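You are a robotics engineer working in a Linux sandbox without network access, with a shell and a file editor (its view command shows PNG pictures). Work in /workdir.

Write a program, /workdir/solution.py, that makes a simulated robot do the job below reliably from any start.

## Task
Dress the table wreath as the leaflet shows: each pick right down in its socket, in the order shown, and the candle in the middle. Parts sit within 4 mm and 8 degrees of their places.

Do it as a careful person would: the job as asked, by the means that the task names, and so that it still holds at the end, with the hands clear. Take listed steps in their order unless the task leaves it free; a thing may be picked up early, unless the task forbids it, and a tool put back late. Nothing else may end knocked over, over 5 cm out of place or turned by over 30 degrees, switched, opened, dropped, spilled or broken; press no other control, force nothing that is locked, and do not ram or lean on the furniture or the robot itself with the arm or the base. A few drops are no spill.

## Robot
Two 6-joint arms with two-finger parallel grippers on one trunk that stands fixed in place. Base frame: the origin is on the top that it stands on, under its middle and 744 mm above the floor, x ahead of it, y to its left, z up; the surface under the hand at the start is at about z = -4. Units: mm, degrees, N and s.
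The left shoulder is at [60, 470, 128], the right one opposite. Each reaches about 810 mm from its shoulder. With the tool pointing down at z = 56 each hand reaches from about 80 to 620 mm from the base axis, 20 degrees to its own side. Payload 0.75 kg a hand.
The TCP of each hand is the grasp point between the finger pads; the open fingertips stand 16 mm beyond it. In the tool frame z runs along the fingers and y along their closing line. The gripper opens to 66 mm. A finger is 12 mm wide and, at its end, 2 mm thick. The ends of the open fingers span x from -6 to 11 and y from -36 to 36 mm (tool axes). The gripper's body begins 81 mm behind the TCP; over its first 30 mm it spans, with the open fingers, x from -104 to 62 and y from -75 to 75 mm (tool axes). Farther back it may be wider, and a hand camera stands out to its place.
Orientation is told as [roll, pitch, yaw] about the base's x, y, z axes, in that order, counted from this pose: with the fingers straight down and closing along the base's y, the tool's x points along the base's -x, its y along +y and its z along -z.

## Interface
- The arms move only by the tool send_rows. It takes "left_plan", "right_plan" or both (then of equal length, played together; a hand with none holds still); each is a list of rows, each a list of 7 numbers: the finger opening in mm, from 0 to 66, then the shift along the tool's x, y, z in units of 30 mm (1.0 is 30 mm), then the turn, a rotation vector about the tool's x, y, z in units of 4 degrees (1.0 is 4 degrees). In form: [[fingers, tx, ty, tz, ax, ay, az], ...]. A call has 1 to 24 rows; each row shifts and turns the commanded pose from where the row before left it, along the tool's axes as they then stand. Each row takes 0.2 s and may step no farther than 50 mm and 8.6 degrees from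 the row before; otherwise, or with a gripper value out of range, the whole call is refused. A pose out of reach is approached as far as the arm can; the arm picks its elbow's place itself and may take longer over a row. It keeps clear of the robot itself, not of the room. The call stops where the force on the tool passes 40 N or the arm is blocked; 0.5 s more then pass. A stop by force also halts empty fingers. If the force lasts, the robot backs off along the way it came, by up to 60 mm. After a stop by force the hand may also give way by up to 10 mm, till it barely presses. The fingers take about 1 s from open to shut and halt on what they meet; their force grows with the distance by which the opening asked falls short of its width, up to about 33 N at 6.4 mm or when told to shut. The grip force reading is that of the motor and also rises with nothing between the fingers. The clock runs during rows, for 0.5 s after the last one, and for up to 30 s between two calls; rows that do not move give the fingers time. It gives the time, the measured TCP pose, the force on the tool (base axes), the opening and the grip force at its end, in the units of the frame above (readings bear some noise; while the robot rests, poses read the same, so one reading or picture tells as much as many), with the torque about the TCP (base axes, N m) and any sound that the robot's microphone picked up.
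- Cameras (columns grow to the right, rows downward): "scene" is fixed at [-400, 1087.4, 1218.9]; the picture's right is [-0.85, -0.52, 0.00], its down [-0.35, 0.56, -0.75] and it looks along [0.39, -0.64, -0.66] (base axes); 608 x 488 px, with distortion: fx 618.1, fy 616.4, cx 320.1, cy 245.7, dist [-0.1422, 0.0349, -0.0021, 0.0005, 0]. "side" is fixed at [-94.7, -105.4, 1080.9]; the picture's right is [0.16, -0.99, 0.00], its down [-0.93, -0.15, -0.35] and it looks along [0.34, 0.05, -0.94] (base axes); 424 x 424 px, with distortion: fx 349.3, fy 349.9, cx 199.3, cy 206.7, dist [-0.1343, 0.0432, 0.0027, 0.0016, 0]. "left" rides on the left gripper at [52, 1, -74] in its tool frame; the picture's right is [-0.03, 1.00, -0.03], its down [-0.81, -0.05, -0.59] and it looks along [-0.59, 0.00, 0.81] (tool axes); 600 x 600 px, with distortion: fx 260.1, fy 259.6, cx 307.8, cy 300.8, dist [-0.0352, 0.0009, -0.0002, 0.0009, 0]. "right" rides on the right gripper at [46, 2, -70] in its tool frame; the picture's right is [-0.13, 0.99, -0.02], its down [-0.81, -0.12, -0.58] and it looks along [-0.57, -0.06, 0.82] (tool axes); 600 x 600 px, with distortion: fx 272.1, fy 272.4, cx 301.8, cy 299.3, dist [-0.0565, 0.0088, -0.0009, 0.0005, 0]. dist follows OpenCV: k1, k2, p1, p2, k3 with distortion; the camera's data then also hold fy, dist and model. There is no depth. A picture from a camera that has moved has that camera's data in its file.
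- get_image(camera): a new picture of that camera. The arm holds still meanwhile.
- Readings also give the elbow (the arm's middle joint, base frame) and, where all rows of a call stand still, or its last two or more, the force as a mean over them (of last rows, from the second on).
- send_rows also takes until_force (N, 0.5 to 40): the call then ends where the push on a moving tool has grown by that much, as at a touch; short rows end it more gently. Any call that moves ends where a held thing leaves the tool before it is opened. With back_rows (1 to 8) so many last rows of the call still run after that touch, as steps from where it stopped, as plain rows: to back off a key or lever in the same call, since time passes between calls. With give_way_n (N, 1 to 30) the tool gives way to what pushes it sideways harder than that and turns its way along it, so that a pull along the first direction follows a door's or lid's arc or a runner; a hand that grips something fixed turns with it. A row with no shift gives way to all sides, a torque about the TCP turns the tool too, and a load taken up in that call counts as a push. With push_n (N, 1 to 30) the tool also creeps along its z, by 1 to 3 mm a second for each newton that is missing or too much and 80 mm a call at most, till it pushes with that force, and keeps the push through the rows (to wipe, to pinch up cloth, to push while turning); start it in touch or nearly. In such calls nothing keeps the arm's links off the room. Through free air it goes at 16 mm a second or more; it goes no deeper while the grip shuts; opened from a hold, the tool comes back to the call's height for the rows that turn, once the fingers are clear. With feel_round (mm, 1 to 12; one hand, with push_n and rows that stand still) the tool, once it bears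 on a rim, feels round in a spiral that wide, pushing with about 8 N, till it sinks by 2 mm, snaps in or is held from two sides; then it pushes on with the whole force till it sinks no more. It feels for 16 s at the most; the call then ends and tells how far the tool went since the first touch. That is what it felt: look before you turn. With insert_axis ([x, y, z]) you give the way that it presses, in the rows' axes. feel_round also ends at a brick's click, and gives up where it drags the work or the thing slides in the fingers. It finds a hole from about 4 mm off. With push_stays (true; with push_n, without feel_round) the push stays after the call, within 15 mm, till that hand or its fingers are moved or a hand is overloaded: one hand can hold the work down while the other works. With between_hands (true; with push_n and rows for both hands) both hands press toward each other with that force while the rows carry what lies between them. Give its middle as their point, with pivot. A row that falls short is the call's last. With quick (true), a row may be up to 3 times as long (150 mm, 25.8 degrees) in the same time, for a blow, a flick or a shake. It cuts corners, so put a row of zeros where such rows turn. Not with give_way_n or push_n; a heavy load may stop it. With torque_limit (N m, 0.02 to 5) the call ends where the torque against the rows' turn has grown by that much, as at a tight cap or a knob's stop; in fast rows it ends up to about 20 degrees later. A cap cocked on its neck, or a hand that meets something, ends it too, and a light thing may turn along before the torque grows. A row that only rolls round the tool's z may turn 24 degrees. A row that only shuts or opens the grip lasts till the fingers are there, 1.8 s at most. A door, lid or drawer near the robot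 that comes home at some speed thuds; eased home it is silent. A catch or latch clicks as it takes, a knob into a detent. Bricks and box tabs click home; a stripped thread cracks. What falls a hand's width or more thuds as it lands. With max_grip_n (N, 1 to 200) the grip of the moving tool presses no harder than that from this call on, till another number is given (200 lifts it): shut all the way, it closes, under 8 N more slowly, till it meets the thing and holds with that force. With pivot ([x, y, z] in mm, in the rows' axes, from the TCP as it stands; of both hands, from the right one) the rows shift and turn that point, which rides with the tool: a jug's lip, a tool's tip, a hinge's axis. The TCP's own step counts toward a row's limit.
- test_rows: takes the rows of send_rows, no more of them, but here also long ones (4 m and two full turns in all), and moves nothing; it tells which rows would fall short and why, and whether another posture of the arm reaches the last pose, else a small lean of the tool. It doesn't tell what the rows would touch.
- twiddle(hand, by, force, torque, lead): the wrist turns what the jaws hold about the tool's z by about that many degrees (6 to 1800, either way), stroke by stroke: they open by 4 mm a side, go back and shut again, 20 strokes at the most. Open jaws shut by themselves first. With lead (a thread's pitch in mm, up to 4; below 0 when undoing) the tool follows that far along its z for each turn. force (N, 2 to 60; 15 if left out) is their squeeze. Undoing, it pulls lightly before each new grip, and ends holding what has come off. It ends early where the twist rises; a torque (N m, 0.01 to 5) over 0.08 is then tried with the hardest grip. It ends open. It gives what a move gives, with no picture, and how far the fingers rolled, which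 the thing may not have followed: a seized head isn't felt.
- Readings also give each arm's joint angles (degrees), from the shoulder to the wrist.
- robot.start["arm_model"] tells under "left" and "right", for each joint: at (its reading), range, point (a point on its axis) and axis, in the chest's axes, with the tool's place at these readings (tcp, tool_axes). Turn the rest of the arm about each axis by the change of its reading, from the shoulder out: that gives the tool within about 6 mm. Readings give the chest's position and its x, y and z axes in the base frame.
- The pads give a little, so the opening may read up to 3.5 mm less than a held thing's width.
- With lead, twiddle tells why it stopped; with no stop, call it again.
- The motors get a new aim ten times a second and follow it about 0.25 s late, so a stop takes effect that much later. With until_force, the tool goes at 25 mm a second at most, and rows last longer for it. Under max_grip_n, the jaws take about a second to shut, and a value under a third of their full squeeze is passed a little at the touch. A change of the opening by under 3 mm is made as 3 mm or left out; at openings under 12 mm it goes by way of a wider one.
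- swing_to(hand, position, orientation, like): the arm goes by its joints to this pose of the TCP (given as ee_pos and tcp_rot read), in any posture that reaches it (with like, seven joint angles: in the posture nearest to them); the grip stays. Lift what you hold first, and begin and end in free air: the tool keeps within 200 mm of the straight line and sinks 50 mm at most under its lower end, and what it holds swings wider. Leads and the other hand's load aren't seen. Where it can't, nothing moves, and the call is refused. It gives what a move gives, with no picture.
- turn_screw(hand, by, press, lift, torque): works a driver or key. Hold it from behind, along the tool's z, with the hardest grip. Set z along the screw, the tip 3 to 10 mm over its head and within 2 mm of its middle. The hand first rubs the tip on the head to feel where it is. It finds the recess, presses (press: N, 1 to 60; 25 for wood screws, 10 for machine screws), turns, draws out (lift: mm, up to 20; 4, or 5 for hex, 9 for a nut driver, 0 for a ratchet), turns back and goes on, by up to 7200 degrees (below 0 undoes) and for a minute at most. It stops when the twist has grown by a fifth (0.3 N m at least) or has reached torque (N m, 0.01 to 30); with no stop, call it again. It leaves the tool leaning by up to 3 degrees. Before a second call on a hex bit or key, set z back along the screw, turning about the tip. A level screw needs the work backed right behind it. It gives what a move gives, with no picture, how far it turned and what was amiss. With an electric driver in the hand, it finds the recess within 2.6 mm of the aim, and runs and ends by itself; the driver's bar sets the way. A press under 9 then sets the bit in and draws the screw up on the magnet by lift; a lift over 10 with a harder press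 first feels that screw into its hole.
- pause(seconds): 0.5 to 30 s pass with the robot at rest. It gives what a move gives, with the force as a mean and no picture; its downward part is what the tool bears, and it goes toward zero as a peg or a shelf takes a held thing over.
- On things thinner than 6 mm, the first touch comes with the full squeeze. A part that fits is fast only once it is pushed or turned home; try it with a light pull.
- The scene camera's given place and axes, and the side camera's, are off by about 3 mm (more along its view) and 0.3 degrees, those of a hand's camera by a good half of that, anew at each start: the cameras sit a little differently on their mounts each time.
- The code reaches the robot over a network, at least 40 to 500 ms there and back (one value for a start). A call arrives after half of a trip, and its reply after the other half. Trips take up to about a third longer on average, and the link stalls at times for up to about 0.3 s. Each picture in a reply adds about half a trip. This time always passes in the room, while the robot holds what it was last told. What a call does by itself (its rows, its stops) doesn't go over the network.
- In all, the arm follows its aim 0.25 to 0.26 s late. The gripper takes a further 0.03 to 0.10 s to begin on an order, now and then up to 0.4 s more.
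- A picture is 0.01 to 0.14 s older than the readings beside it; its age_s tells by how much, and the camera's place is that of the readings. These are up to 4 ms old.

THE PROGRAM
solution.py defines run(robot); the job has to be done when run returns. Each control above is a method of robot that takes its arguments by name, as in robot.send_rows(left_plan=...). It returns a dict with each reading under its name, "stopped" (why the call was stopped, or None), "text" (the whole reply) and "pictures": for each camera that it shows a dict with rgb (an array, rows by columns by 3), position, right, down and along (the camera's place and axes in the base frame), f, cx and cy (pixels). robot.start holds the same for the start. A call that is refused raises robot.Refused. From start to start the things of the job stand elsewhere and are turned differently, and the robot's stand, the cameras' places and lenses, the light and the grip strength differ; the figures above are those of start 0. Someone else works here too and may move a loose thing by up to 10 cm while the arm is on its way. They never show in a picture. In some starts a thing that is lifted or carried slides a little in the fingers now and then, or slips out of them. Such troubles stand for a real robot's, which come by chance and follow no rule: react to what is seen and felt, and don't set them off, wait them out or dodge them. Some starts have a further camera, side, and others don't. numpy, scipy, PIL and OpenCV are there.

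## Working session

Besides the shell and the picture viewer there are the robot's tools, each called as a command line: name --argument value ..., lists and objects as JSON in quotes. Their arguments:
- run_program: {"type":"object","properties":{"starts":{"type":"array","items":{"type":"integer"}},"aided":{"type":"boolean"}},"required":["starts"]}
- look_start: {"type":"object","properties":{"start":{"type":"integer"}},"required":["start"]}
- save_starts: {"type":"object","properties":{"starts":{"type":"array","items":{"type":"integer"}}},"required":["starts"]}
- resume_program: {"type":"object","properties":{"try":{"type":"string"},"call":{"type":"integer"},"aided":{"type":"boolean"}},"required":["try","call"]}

Start 0 reads:
t: 0.0
left_ee_pos: [289.6, 15.3, 219.3]
left_tcp_rot: [0.9, 0.4, 0.0]
left_contact_force: [0.4, -1.2, 1.4]
left_torque: [-0.03, -0.02, -0.01]
left_opening: 66.1
left_finger_force: 0.1
left_joint angles: [63.2, 36.0, 0.0, 37.8, 0.0, 107.1, 63.2]
left_elbow: [161.1, 269.9, 336.0]
right_ee_pos: [395.2, -470.6, 212.6]
right_tcp_rot: [0.1, 0.7, 0.0]
right_contact_force: [0.2, 0.2, 0.1]
right_torque: [-0.01, 0.03, -0.04]
right_opening: 66.1
right_finger_force: 0.1
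right_joint angles: [-0.2, -4.0, 0.0, 97.7, 0.1, 87.1, -0.2]
right_elbow: [98.1, -469.9, 430.9]
chest position: [-0.2, -0.2, 128.0]
chest axes: [[1.0, 0.0, 0.0], [0.0, 1.0, 0.0], [0.0, 0.0, 1.0]]
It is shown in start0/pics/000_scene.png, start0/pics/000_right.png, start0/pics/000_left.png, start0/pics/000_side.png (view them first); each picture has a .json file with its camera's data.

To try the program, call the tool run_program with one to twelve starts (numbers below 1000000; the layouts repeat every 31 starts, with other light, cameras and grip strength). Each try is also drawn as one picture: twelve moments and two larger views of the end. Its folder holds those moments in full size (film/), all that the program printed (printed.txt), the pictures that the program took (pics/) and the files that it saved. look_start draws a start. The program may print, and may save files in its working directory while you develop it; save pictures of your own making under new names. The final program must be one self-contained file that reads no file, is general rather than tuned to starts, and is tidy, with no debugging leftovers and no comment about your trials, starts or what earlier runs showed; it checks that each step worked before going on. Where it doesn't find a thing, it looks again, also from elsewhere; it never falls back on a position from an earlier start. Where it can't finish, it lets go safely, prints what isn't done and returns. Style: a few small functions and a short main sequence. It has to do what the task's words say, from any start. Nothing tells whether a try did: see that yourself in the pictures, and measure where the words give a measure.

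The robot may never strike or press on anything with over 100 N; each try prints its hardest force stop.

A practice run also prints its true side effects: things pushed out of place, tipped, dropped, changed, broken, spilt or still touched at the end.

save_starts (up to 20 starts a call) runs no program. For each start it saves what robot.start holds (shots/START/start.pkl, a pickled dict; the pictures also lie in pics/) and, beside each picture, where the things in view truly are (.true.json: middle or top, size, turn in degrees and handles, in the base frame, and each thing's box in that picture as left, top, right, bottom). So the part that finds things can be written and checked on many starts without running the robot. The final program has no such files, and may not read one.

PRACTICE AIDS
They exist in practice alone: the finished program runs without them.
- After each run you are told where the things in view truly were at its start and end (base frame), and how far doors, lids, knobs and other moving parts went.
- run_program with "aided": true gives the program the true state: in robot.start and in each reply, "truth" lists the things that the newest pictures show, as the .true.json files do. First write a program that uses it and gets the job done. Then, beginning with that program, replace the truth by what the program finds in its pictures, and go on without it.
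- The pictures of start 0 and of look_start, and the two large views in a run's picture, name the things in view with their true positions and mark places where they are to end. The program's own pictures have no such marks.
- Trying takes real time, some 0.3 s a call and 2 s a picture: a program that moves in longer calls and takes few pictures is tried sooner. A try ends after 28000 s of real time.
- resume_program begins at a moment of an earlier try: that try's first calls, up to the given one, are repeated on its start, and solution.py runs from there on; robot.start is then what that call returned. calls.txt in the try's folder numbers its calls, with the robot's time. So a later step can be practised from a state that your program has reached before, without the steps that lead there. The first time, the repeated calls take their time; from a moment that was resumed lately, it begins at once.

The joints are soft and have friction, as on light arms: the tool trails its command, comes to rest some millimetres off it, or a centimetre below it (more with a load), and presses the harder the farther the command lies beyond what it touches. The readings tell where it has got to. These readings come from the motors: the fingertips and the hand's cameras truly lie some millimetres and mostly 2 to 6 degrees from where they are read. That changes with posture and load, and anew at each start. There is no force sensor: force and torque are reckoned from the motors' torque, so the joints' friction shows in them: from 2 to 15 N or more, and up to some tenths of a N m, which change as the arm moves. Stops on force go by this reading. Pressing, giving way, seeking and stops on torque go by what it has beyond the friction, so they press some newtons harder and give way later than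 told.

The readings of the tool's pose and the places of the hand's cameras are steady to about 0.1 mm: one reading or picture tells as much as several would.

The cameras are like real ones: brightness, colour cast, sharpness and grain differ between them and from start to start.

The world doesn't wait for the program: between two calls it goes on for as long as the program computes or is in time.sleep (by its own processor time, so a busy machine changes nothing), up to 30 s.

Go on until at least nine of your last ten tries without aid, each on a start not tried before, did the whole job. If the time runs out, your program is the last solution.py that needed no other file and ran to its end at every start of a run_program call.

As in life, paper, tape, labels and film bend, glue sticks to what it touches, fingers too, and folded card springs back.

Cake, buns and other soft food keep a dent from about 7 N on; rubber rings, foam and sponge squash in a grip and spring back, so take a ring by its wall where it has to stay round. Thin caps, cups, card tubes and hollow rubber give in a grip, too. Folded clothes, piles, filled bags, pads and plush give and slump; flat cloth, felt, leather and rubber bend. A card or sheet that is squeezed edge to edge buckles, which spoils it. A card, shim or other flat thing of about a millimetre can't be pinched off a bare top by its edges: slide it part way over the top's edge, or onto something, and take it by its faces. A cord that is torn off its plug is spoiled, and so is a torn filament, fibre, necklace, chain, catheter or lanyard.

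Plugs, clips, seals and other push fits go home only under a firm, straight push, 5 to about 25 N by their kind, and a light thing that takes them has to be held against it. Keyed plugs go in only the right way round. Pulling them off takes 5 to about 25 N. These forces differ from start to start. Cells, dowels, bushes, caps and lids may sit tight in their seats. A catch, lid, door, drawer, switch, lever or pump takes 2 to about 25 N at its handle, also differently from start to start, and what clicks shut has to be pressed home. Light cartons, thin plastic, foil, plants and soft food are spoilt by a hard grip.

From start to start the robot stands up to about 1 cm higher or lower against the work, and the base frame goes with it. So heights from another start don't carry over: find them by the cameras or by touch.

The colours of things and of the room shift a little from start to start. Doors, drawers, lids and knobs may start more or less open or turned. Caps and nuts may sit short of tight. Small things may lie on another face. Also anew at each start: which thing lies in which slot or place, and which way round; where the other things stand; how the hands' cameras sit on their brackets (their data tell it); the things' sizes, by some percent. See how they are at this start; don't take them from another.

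```bash
cd /workdir && ls -laR . | head -50 && for f in start0/pics/*.json; do echo $f; cat $f; echo; done; nproc; python3 -c "import cv2, scipy, numpy; print(cv2.__version__, scipy.__version__, numpy.__version__)"
```

```text
.:
total 16
drwxr-xr-x  4 agent agent 4096 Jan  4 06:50 .
drwxr-xr-x 22 root  root  4096 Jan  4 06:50 ..
drwxr-xr-x  2 agent agent 4096 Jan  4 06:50 pics
drwxr-xr-x  3 agent agent 4096 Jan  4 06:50 start0

./pics:
total 8
drwxr-xr-x 2 agent agent 4096 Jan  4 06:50 .
drwxr-xr-x 4 agent agent 4096 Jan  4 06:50 ..

./start0:
total 12
drwxr-xr-x 3 agent agent 4096 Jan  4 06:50 .
drwxr-xr-x 4 agent agent 4096 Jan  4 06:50 ..
drwxr-xr-x 2 agent agent 4096 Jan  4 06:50 pics

./start0/pics:
total 1800
drwxr-xr-x 2 agent agent   4096 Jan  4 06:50 .
drwxr-xr-x 3 agent agent   4096 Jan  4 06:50 ..
-rw-r--r-- 1 agent agent    270 Jan  1  1970 000_left.json
-rw-r--r-- 1 agent agent 576282 Jan  1  1970 000_left.png
-rw-r--r-- 1 agent agent    275 Jan  1  1970 000_right.json
-rw-r--r-- 1 agent agent 506819 Jan  1  1970 000_right.png
-rw-r--r-- 1 agent agent    278 Jan  1  1970 000_scene.json
-rw-r--r-- 1 agent agent 429568 Jan  1  1970 000_scene.png
-rw-r--r-- 1 agent agent    274 Jan  1  1970 000_side.json
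-rw-r--r-- 1 agent agent 302091 Jan  1  1970 000_side.png
start0/pics/000_left.json
{"position": [237.3, 16.1, 294.2], "right": [0.0349, 0.9983, 0.0467], "down": [0.812, -0.0555, 0.581], "along": [0.5827, 0.0176, -0.8126], "f": 260.1, "cx": 307.8, "cy": 300.8, "fy": 259.6, "dist": [-0.0352, 0.0009, -0.0002, 0.0009, 0], "model": "radial", "age_s": 0.03}
start0/pics/000_right.json
{"position": [350.7, -469.3, 282.2], "right": [0.1313, 0.9911, 0.0219], "down": [0.8149, -0.1204, 0.567], "along": [0.5645, -0.0566, -0.8234], "f": 272.1, "cx": 301.8, "cy": 299.3, "fy": 272.4, "dist": [-0.0565, 0.0088, -0.0009, 0.0005, 0], "model": "radial", "age_s": 0.029}
start0/pics/000_scene.json
{"position": [-400.0, 1087.4, 1218.9], "right": [-0.8513, -0.5246, 0.0], "down": [-0.3458, 0.5611, -0.7521], "along": [0.3946, -0.6403, -0.6591], "f": 618.1, "cx": 320.1, "cy": 245.7, "fy": 616.4, "dist": [-0.1422, 0.0349, -0.0021, 0.0005, 0], "model": "radial", "age_s": 0.029}
start0/pics/000_side.json
{"position": [-94.7, -105.4, 1080.9], "right": [0.1561, -0.9877, 0.0], "down": [-0.926, -0.1464, -0.3481], "along": [0.3438, 0.0543, -0.9375], "f": 349.3, "cx": 199.3, "cy": 206.7, "fy": 349.9, "dist": [-0.1343, 0.0432, 0.0027, 0.0016, 0], "model": "radial", "age_s": 0.018}
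2
4.12.0 1.16.1 2.3.5
```

View /workdir/start0/pics/000_scene.png

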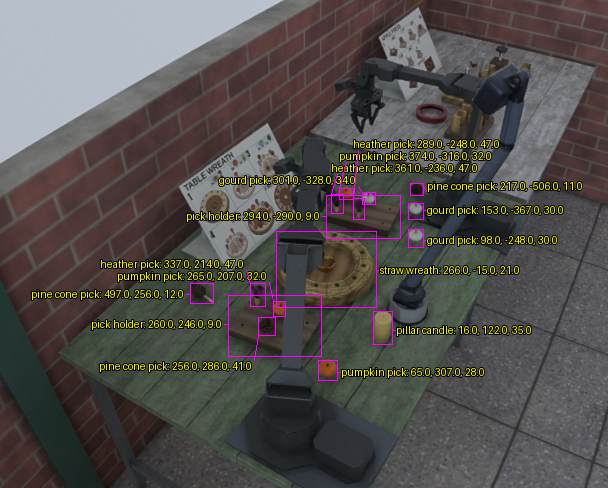

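View /workdir/start0/pics/000_side.png

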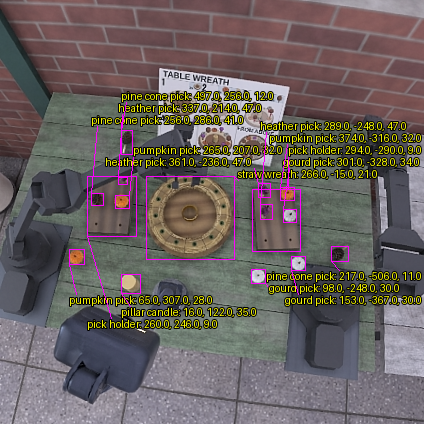

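View /workdir/start0/pics/000_left.png

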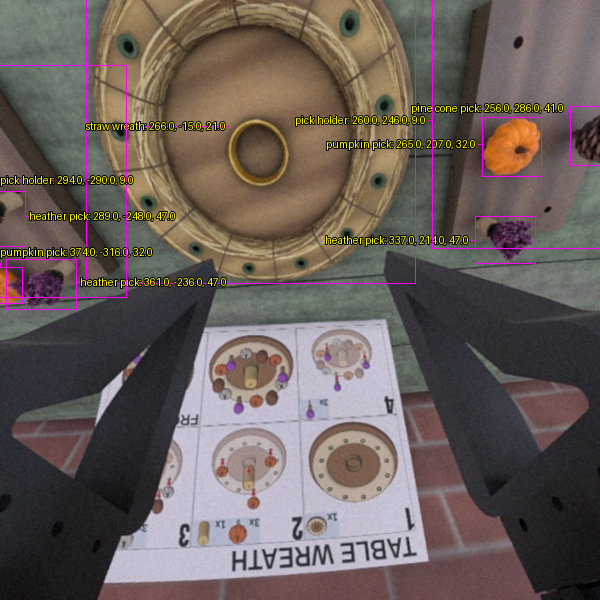

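View /workdir/start0/pics/000_right.png

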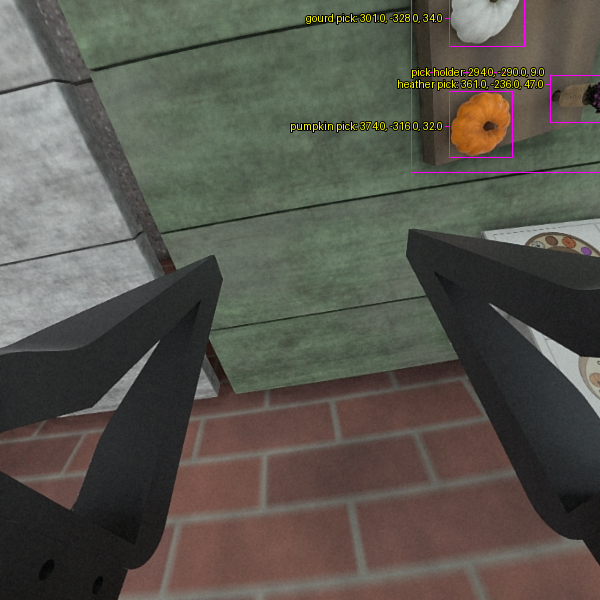

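save_starts --starts '[0,1,2,3,4,5,6,7,8,9,10,11,12,13,14,15]'

```text
shots/0: start.pkl, pics/000_scene.true.json, pics/000_right.true.json, pics/000_left.true.json, pics/000_side.true.json
shots/1: start.pkl, pics/000_scene.true.json, pics/000_right.true.json, pics/000_left.true.json, pics/000_side.true.json
shots/2: start.pkl, pics/000_scene.true.json, pics/000_right.true.json, pics/000_left.true.json, pics/000_side.true.json
shots/3: start.pkl, pics/000_scene.true.json, pics/000_right.true.json, pics/000_left.true.json, pics/000_side.true.json
shots/4: start.pkl, pics/000_scene.true.json, pics/000_right.true.json, pics/000_left.true.json, pics/000_side.true.json
shots/5: start.pkl, pics/000_scene.true.json, pics/000_right.true.json, pics/000_left.true.json, pics/000_side.true.json
shots/6: start.pkl, pics/000_scene.true.json, pics/000_right.true.json, pics/000_left.true.json, pics/000_side.true.json
shots/7: start.pkl, pics/000_scene.true.json, pics/000_right.true.json, pics/000_left.true.json, pics/000_side.true.json
shots/8: start.pkl, pics/000_scene.true.json, pics/000_right.true.json, pics/000_left.true.json, pics/000_side.true.json
shots/9: start.pkl, pics/000_scene.true.json, pics/000_right.true.json, pics/000_left.true.json, pics/000_side.true.json
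shots/10: start.pkl, pics/000_scene.true.json, pics/000_right.true.json, pics/000_left.true.json, pics/000_side.true.json
shots/11: start.pkl, pics/000_scene.true.json, pics/000_right.true.json, pics/000_left.true.json, pics/000_side.true.json
shots/12: start.pkl, pics/000_scene.true.json, pics/000_right.true.json, pics/000_left.true.json, pics/000_side.true.json
shots/13: start.pkl, pics/000_scene.true.json, pics/000_right.true.json, pics/000_left.true.json, pics/000_side.true.json
shots/14: start.pkl, pics/000_scene.true.json, pics/000_right.true.json, pics/000_left.true.json, pics/000_side.true.json
shots/15: start.pkl, pics/000_scene.true.json, pics/000_right.true.json, pics/000_left.true.json, pics/000_side.true.json
```

```bash
cd /workdir && ls -R shots | head -40
```

```text
shots:
0
1
10
11
12
13
14
15
2
3
4
5
6
7
8
9

shots/0:
pics
start.pkl

shots/0/pics:
000_left.json
000_left.png
000_left.true.json
000_right.json
000_right.png
000_right.true.json
000_scene.json
000_scene.png
000_scene.true.json
000_side.json
000_side.png
000_side.true.json

shots/1:
pics
start.pkl
```

```bash
cd /workdir && cat shots/0/pics/000_scene.true.json; echo; cat shots/0/pics/000_left.true.json; echo; python3 -c "
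import pickle
s=pickle.load(open('shots/0/start.pkl','rb'))
for k,v in s.items():
    if k=='pictures':
        for c,p in v.items(): print(c,{a:(b if a!='rgb' else b.shape) for a,b in p.items()})
    else: print(k,':',v)
"
```

```text
{"time_s": 0.0, "things": [{"name": "straw wreath", "centre": [266.0, -15.0, 21.0], "size": [285.0, 285.0, 49.0], "yaw": -73.0, "tilt": 0, "foot_top_z": [-4.0, 45.0], "box": [276, 231, 376, 307]}, {"name": "pumpkin pick", "centre": [65.0, 307.0, 28.0], "size": [44.0, 44.0, 65.0], "yaw": -102.0, "tilt": 0, "foot_top_z": [-4.0, 61.0], "box": [318, 360, 337, 380]}, {"name": "pine cone pick", "centre": [217.0, -506.0, 11.0], "size": [40.0, 40.0, 81.0], "yaw": 36.0, "tilt": 72, "foot_top_z": [-27.0, 49.0], "box": [410, 183, 423, 195]}, {"name": "gourd pick", "centre": [301.0, -328.0, 34.0], "size": [42.0, 42.0, 68.0], "yaw": -89.0, "tilt": 0, "foot_top_z": [0.0, 68.0], "box": [362, 192, 375, 204]}, {"name": "heather pick", "centre": [361.0, -236.0, 47.0], "size": [39.0, 39.0, 93.0], "yaw": 64.0, "tilt": 3, "foot_top_z": [-1.0, 95.0], "box": [331, 194, 343, 213]}, {"name": "pumpkin pick", "centre": [265.0, 207.0, 32.0], "size": [44.0, 44.0, 65.0], "yaw": -61.0, "tilt": 0, "foot_top_z": [0.0, 65.0], "box": [273, 301, 285, 316]}, {"name": "pine cone pick", "centre": [256.0, 286.0, 41.0], "size": [40.0, 40.0, 81.0], "yaw": -13.0, "tilt": 0, "foot_top_z": [0.0, 81.0], "box": [258, 317, 275, 335]}, {"name": "gourd pick", "centre": [98.0, -248.0, 30.0], "size": [42.0, 42.0, 68.0], "yaw": 68.0, "tilt": 0, "foot_top_z": [-4.0, 64.0], "box": [408, 229, 423, 247]}, {"name": "heather pick", "centre": [337.0, 214.0, 47.0], "size": [39.0, 39.0, 93.0], "yaw": -163.0, "tilt": 3, "foot_top_z": [-1.0, 95.0], "box": [250, 283, 265, 306]}, {"name": "pumpkin pick",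 "centre": [374.0, -316.0, 32.0], "size": [44.0, 44.0, 65.0], "yaw": -54.0, "tilt": 0, "foot_top_z": [0.0, 65.0], "box": [339, 188, 353, 199]}, {"name": "pine cone pick", "centre": [497.0, 256.0, 12.0], "size": [40.0, 40.0, 81.0], "yaw": 84.0, "tilt": 76, "foot_top_z": [-21.0, 45.0], "box": [190, 283, 213, 303]}, {"name": "gourd pick", "centre": [153.0, -367.0, 30.0], "size": [42.0, 42.0, 68.0], "yaw": 40.0, "tilt": 0, "foot_top_z": [-4.0, 64.0], "box": [408, 203, 423, 219]}, {"name": "heather pick", "centre": [289.0, -248.0, 47.0], "size": [39.0, 39.0, 93.0], "yaw": 0.0, "tilt": 4, "foot_top_z": [-2.0, 95.0], "box": [353, 198, 364, 219]}, {"name": "pillar candle", "centre": [16.0, 122.0, 35.0], "size": [43.0, 43.0, 79.0], "yaw": -132.0, "tilt": 0, "foot_top_z": [-4.0, 75.0], "box": [373, 311, 392, 344]}, {"name": "pick holder", "centre": [294.0, -290.0, 9.0], "size": [134.0, 202.0, 27.0], "yaw": -80.0, "tilt": 0, "foot_top_z": [-4.0, 23.0], "box": [326, 195, 400, 238]}, {"name": "pick holder", "centre": [260.0, 246.0, 9.0], "size": [134.0, 202.0, 27.0], "yaw": -83.0, "tilt": 0, "foot_top_z": [-4.0, 23.0], "box": [228, 295, 321, 356]}]}
{"time_s": 0.0, "things": [{"name": "straw wreath", "centre": [266.0, -15.0, 21.0], "size": [285.0, 285.0, 49.0], "yaw": -73.0, "tilt": 0, "foot_top_z": [-4.0, 45.0], "box": [86, -25, 415, 283]}, {"name": "pumpkin pick", "centre": [65.0, 307.0, 28.0], "size": [44.0, 44.0, 65.0], "yaw": -102.0, "tilt": 0, "foot_top_z": [-4.0, 61.0]}, {"name": "pine cone pick", "centre": [217.0, -506.0, 11.0], "size": [40.0, 40.0, 81.0], "yaw": 36.0, "tilt": 72, "foot_top_z": [-27.0, 49.0]}, {"name": "gourd pick", "centre": [301.0, -328.0, 34.0], "size": [42.0, 42.0, 68.0], "yaw": -89.0, "tilt": 0, "foot_top_z": [0.0, 68.0]}, {"name": "heather pick", "centre":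 [361.0, -236.0, 47.0], "size": [39.0, 39.0, 93.0], "yaw": 64.0, "tilt": 3, "foot_top_z": [-1.0, 95.0], "box": [6, 259, 76, 309]}, {"name": "pumpkin pick", "centre": [265.0, 207.0, 32.0], "size": [44.0, 44.0, 65.0], "yaw": -61.0, "tilt": 0, "foot_top_z": [0.0, 65.0], "box": [482, 117, 541, 176]}, {"name": "pine cone pick", "centre": [256.0, 286.0, 41.0], "size": [40.0, 40.0, 81.0], "yaw": -13.0, "tilt": 0, "foot_top_z": [0.0, 81.0], "box": [570, 106, 633, 165]}, {"name": "gourd pick", "centre": [98.0, -248.0, 30.0], "size": [42.0, 42.0, 68.0], "yaw": 68.0, "tilt": 0, "foot_top_z": [-4.0, 64.0]}, {"name": "heather pick", "centre": [337.0, 214.0, 47.0], "size": [39.0, 39.0, 93.0], "yaw": -163.0, "tilt": 3, "foot_top_z": [-1.0, 95.0], "box": [475, 216, 535, 263]}, {"name": "pumpkin pick", "centre": [374.0, -316.0, 32.0], "size": [44.0, 44.0, 65.0], "yaw": -54.0, "tilt": 0, "foot_top_z": [0.0, 65.0], "box": [-19, 267, 22, 303]}, {"name": "pine cone pick", "centre": [497.0, 256.0, 12.0], "size": [40.0, 40.0, 81.0], "yaw": 84.0, "tilt": 76, "foot_top_z": [-21.0, 45.0]}, {"name": "gourd pick", "centre": [153.0, -367.0, 30.0], "size": [42.0, 42.0, 68.0], "yaw": 40.0, "tilt": 0, "foot_top_z": [-4.0, 64.0]}, {"name": "heather pick", "centre": [289.0, -248.0, 47.0], "size": [39.0, 39.0, 93.0], "yaw": 0.0, "tilt": 4, "foot_top_z": [-2.0, 95.0], "box": [-18, 191, 25, 246]}, {"name": "pillar candle", "centre": [16.0, 122.0, 35.0], "size": [43.0, 43.0, 79.0], "yaw": -132.0, "tilt": 0, "foot_top_z": [-4.0, 75.0]}, {"name": "pick holder", "centre": [294.0, -290.0, 9.0], "size": [134.0, 202.0, 27.0], "yaw": -80.0, "tilt": 0, "foot_top_z": [-4.0, 23.0], "box": [-19, 65, 126, 297]}, {"name": "pick holder", "centre": [260.0, 246.0, 9.0], "size": [134.0, 202.0, 27.0], "yaw": -83.0, "tilt": 0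, "foot_top_z": [-4.0, 23.0], "box": [432, -24, 636, 248]}]}
stopped : None
text : t: 0.0
left_ee_pos: [289.6, 15.3, 219.3]
left_tcp_rot: [0.9, 0.4, 0.0]
left_contact_force: [0.4, -1.2, 1.4]
left_torque: [-0.03, -0.02, -0.01]
left_opening: 66.1
left_finger_force: 0.1
left_joint angles: [63.2, 36.0, 0.0, 37.8, 0.0, 107.1, 63.2]
left_elbow: [161.1, 269.9, 336.0]
right_ee_pos: [395.2, -470.6, 212.6]
right_tcp_rot: [0.1, 0.7, 0.0]
right_contact_force: [0.2, 0.2, 0.1]
right_torque: [-0.01, 0.03, -0.04]
right_opening: 66.1
right_finger_force: 0.1
right_joint angles: [-0.2, -4.0, 0.0, 97.7, 0.1, 87.1, -0.2]
right_elbow: [98.1, -469.9, 430.9]
chest position: [-0.2, -0.2, 128.0]
chest axes: [[1.0, 0.0, 0.0], [0.0, 1.0, 0.0], [0.0, 0.0, 1.0]]
t : 0.0
left_ee_pos : [289.6, 15.3, 219.3]
left_tcp_rot : [0.9, 0.4, 0.0]
left_contact_force : [0.4, -1.2, 1.4]
left_torque : [-0.03, -0.02, -0.01]
left_opening : 66.1
left_finger_force : 0.1
left_joint angles : [63.2, 36.0, 0.0, 37.8, 0.0, 107.1, 63.2]
left_elbow : [161.1, 269.9, 336.0]
right_ee_pos : [395.2, -470.6, 212.6]
right_tcp_rot : [0.1, 0.7, 0.0]
right_contact_force : [0.2, 0.2, 0.1]
right_torque : [-0.01, 0.03, -0.04]
right_opening : 66.1
right_finger_force : 0.1
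right_joint angles : [-0.2, -4.0, 0.0, 97.7, 0.1, 87.1, -0.2]
right_elbow : [98.1, -469.9, 430.9]
chest position : [-0.2, -0.2, 128.0]
chest axes : [[1.0, 0.0, 0.0], [0.0, 1.0, 0.0], [0.0, 0.0, 1.0]]
scene {'position': array([-400. , 1087.4, 1218.9]), 'right': array([-0.8513, -0.5246,  0.    ]), 'down': array([-0.3458,  0.5611, -0.7521]), 'along': array([ 0.3946, -0.6403, -0.6591]), 'f': 618.1, 'cx': 320.1, 'cy': 245.7, 'fy': 616.4, 'dist': array([-0.1422,  0.0349, -0.0021,  0.0005,  0.    ]), 'model': 'radial', 'age_s': 0.029, 'rgb': (488, 608, 3)}
right {'position': array([ 350.7, -469.3,  282.2]), 'right': array([0.1313, 0.9911, 0.0219]), 'down': array([ 0.8149, -0.1204,  0.567 ]), 'along': array([ 0.5645, -0.0566, -0.8234]), 'f': 272.1, 'cx': 301.8, 'cy': 299.3, 'fy': 272.4, 'dist': array([-0.0565,  0.0088, -0.0009,  0.0005,  0.    ]), 'model': 'radial', 'age_s': 0.029, 'rgb': (600, 600, 3)}
left {'position': array([237.3,  16.1, 294.2]), 'right': array([0.0349, 0.9983, 0.0467]), 'down': array([ 0.812 , -0.0555,  0.581 ]), 'along': array([ 0.5827,  0.0176, -0.8126]), 'f': 260.1, 'cx': 307.8, 'cy': 300.8, 'fy': 259.6, 'dist': array([-0.0352,  0.0009, -0.0002,  0.0009,  0.    ]), 'model': 'radial', 'age_s': 0.03, 'rgb': (600, 600, 3)}
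side {'position': array([ -94.7, -105.4, 1080.9]), 'right': array([ 0.1561, -0.9877,  0.    ]), 'down': array([-0.926 , -0.1464, -0.3481]), 'along': array([ 0.3438,  0.0543, -0.9375]), 'f': 349.3, 'cx': 199.3, 'cy': 206.7, 'fy': 349.9, 'dist': array([-0.1343,  0.0432,  0.0027,  0.0016,  0.    ]), 'model': 'radial', 'age_s': 0.018, 'rgb': (424, 424, 3)}
arm_model : {'left': {'at': [63.2, 36.0, 0.0, 37.85, 0.04, 107.13, 63.15], 'range': [[-175.0, 175.0], [-104.0, 70.0], [0.0, 0.0], [2.0, 178.0], [-175.0, 175.0], [-105.0, 126.0], [-175.0, 175.0]], 'point': [[60.0, 470.0, -48.0], [60.0, 470.0, 0.0], [60.0, 470.0, 0.0], [161.2, 269.6, 207.7], [247.9, 98.1, 263.4], [291.2, 12.4, 291.2], [290.3, 14.0, 186.5]], 'axis': [[0.0, 0.0, -1.0], [0.8925, 0.451, 0.0], [0.0, 0.0, 0.0], [0.8925, 0.451, 0.0], [-0.4332, 0.8573, -0.2782], [0.8926, 0.4508, -0.0006], [0.0082, -0.0149, 0.9999]], 'slides': [False, False, False, False, False, False, False], 'tcp': [289.6, 15.4, 91.5], 'tool_axes': [[-1.0, 0.0001, 0.0074], [0.0002, 0.9999, 0.0149], [-0.0074, 0.0149, -0.9999]]}, 'right': {'at': [-0.16, -4.01, 0.0, 97.65, 0.09, 87.11, -0.25], 'range': [[-175.0, 175.0], [-104.0, 70.0], [0.0, 0.0], [2.0, 178.0], [-175.0, 175.0], [-105.0, 126.0], [-175.0, 175.0]], 'point': [[60.0, -470.0, -48.0], [60.0, -470.0, 0.0], [60.0, -470.0, 0.0], [98.4, -470.1, 303.5], [298.0, -470.7, 290.7], [397.8, -470.9, 284.4], [396.5, -470.8, 179.6]], 'axis': [[0.0, 0.0, 1.0], [0.0028, 1.0, 0.0], [0.0, 0.0, 0.0], [0.0028, 1.0, 0.0], [0.998, -0.0028, -0.0636], [0.0029, 1.0, 0.0016], [-0.0132, 0.0016, -0.9999]], 'slides': [False, False, False, False, False, False, False], 'tcp': [395.3, -470.6, 84.7], 'tool_axes': [[-0.9999, -0.0006, 0.0124], [-0.0006, 1.0, 0.0016], [-0.0124, 0.0016, -0.9999]]}}
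```

```bash
cd /workdir && mkdir -p dev && python3 -c "
import cv2,numpy as np
for cam,n in (('scene',4),('side',4),('left',4),('right',4)):
    ims=[cv2.imread(f'shots/{i}/pics/000_{cam}.png') for i in range(16)]
    print(cam,[i.shape for i in ims])
    ims=[cv2.resize(i,(500,int(500*ims[0].shape[0]/ims[0].shape[1]))) for i in ims]
    cv2.imwrite(f'dev/m_{cam}.png',np.vstack([np.hstack(ims[r*4:r*4+4]) for r in range(4)]))
"
```

```text
scene [(488, 608, 3), (488, 608, 3), (488, 608, 3), (488, 608, 3), (488, 608, 3), (488, 608, 3), (488, 608, 3), (488, 608, 3), (488, 608, 3), (488, 608, 3), (488, 608, 3), (488, 608, 3), (488, 608, 3), (488, 608, 3), (488, 608, 3), (488, 608, 3)]
side [(424, 424, 3), (424, 424, 3), (424, 424, 3), (424, 424, 3), (424, 424, 3), (424, 424, 3), (424, 424, 3), (424, 424, 3), (424, 424, 3), (424, 424, 3), (424, 424, 3), (424, 424, 3), (424, 424, 3), (424, 424, 3), (424, 424, 3), (424, 424, 3)]
left [(600, 600, 3), (600, 600, 3), (600, 600, 3), (600, 600, 3), (600, 600, 3), (600, 600, 3), (600, 600, 3), (600, 600, 3), (600, 600, 3), (600, 600, 3), (600, 600, 3), (600, 600, 3), (600, 600, 3), (600, 600, 3), (600, 600, 3), (600, 600, 3)]
right [(600, 600, 3), (600, 600, 3), (600, 600, 3), (600, 600, 3), (600, 600, 3), (600, 600, 3), (600, 600, 3), (600, 600, 3), (600, 600, 3), (600, 600, 3), (600, 600, 3), (600, 600, 3), (600, 600, 3), (600, 600, 3), (600, 600, 3), (600, 600, 3)]
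```

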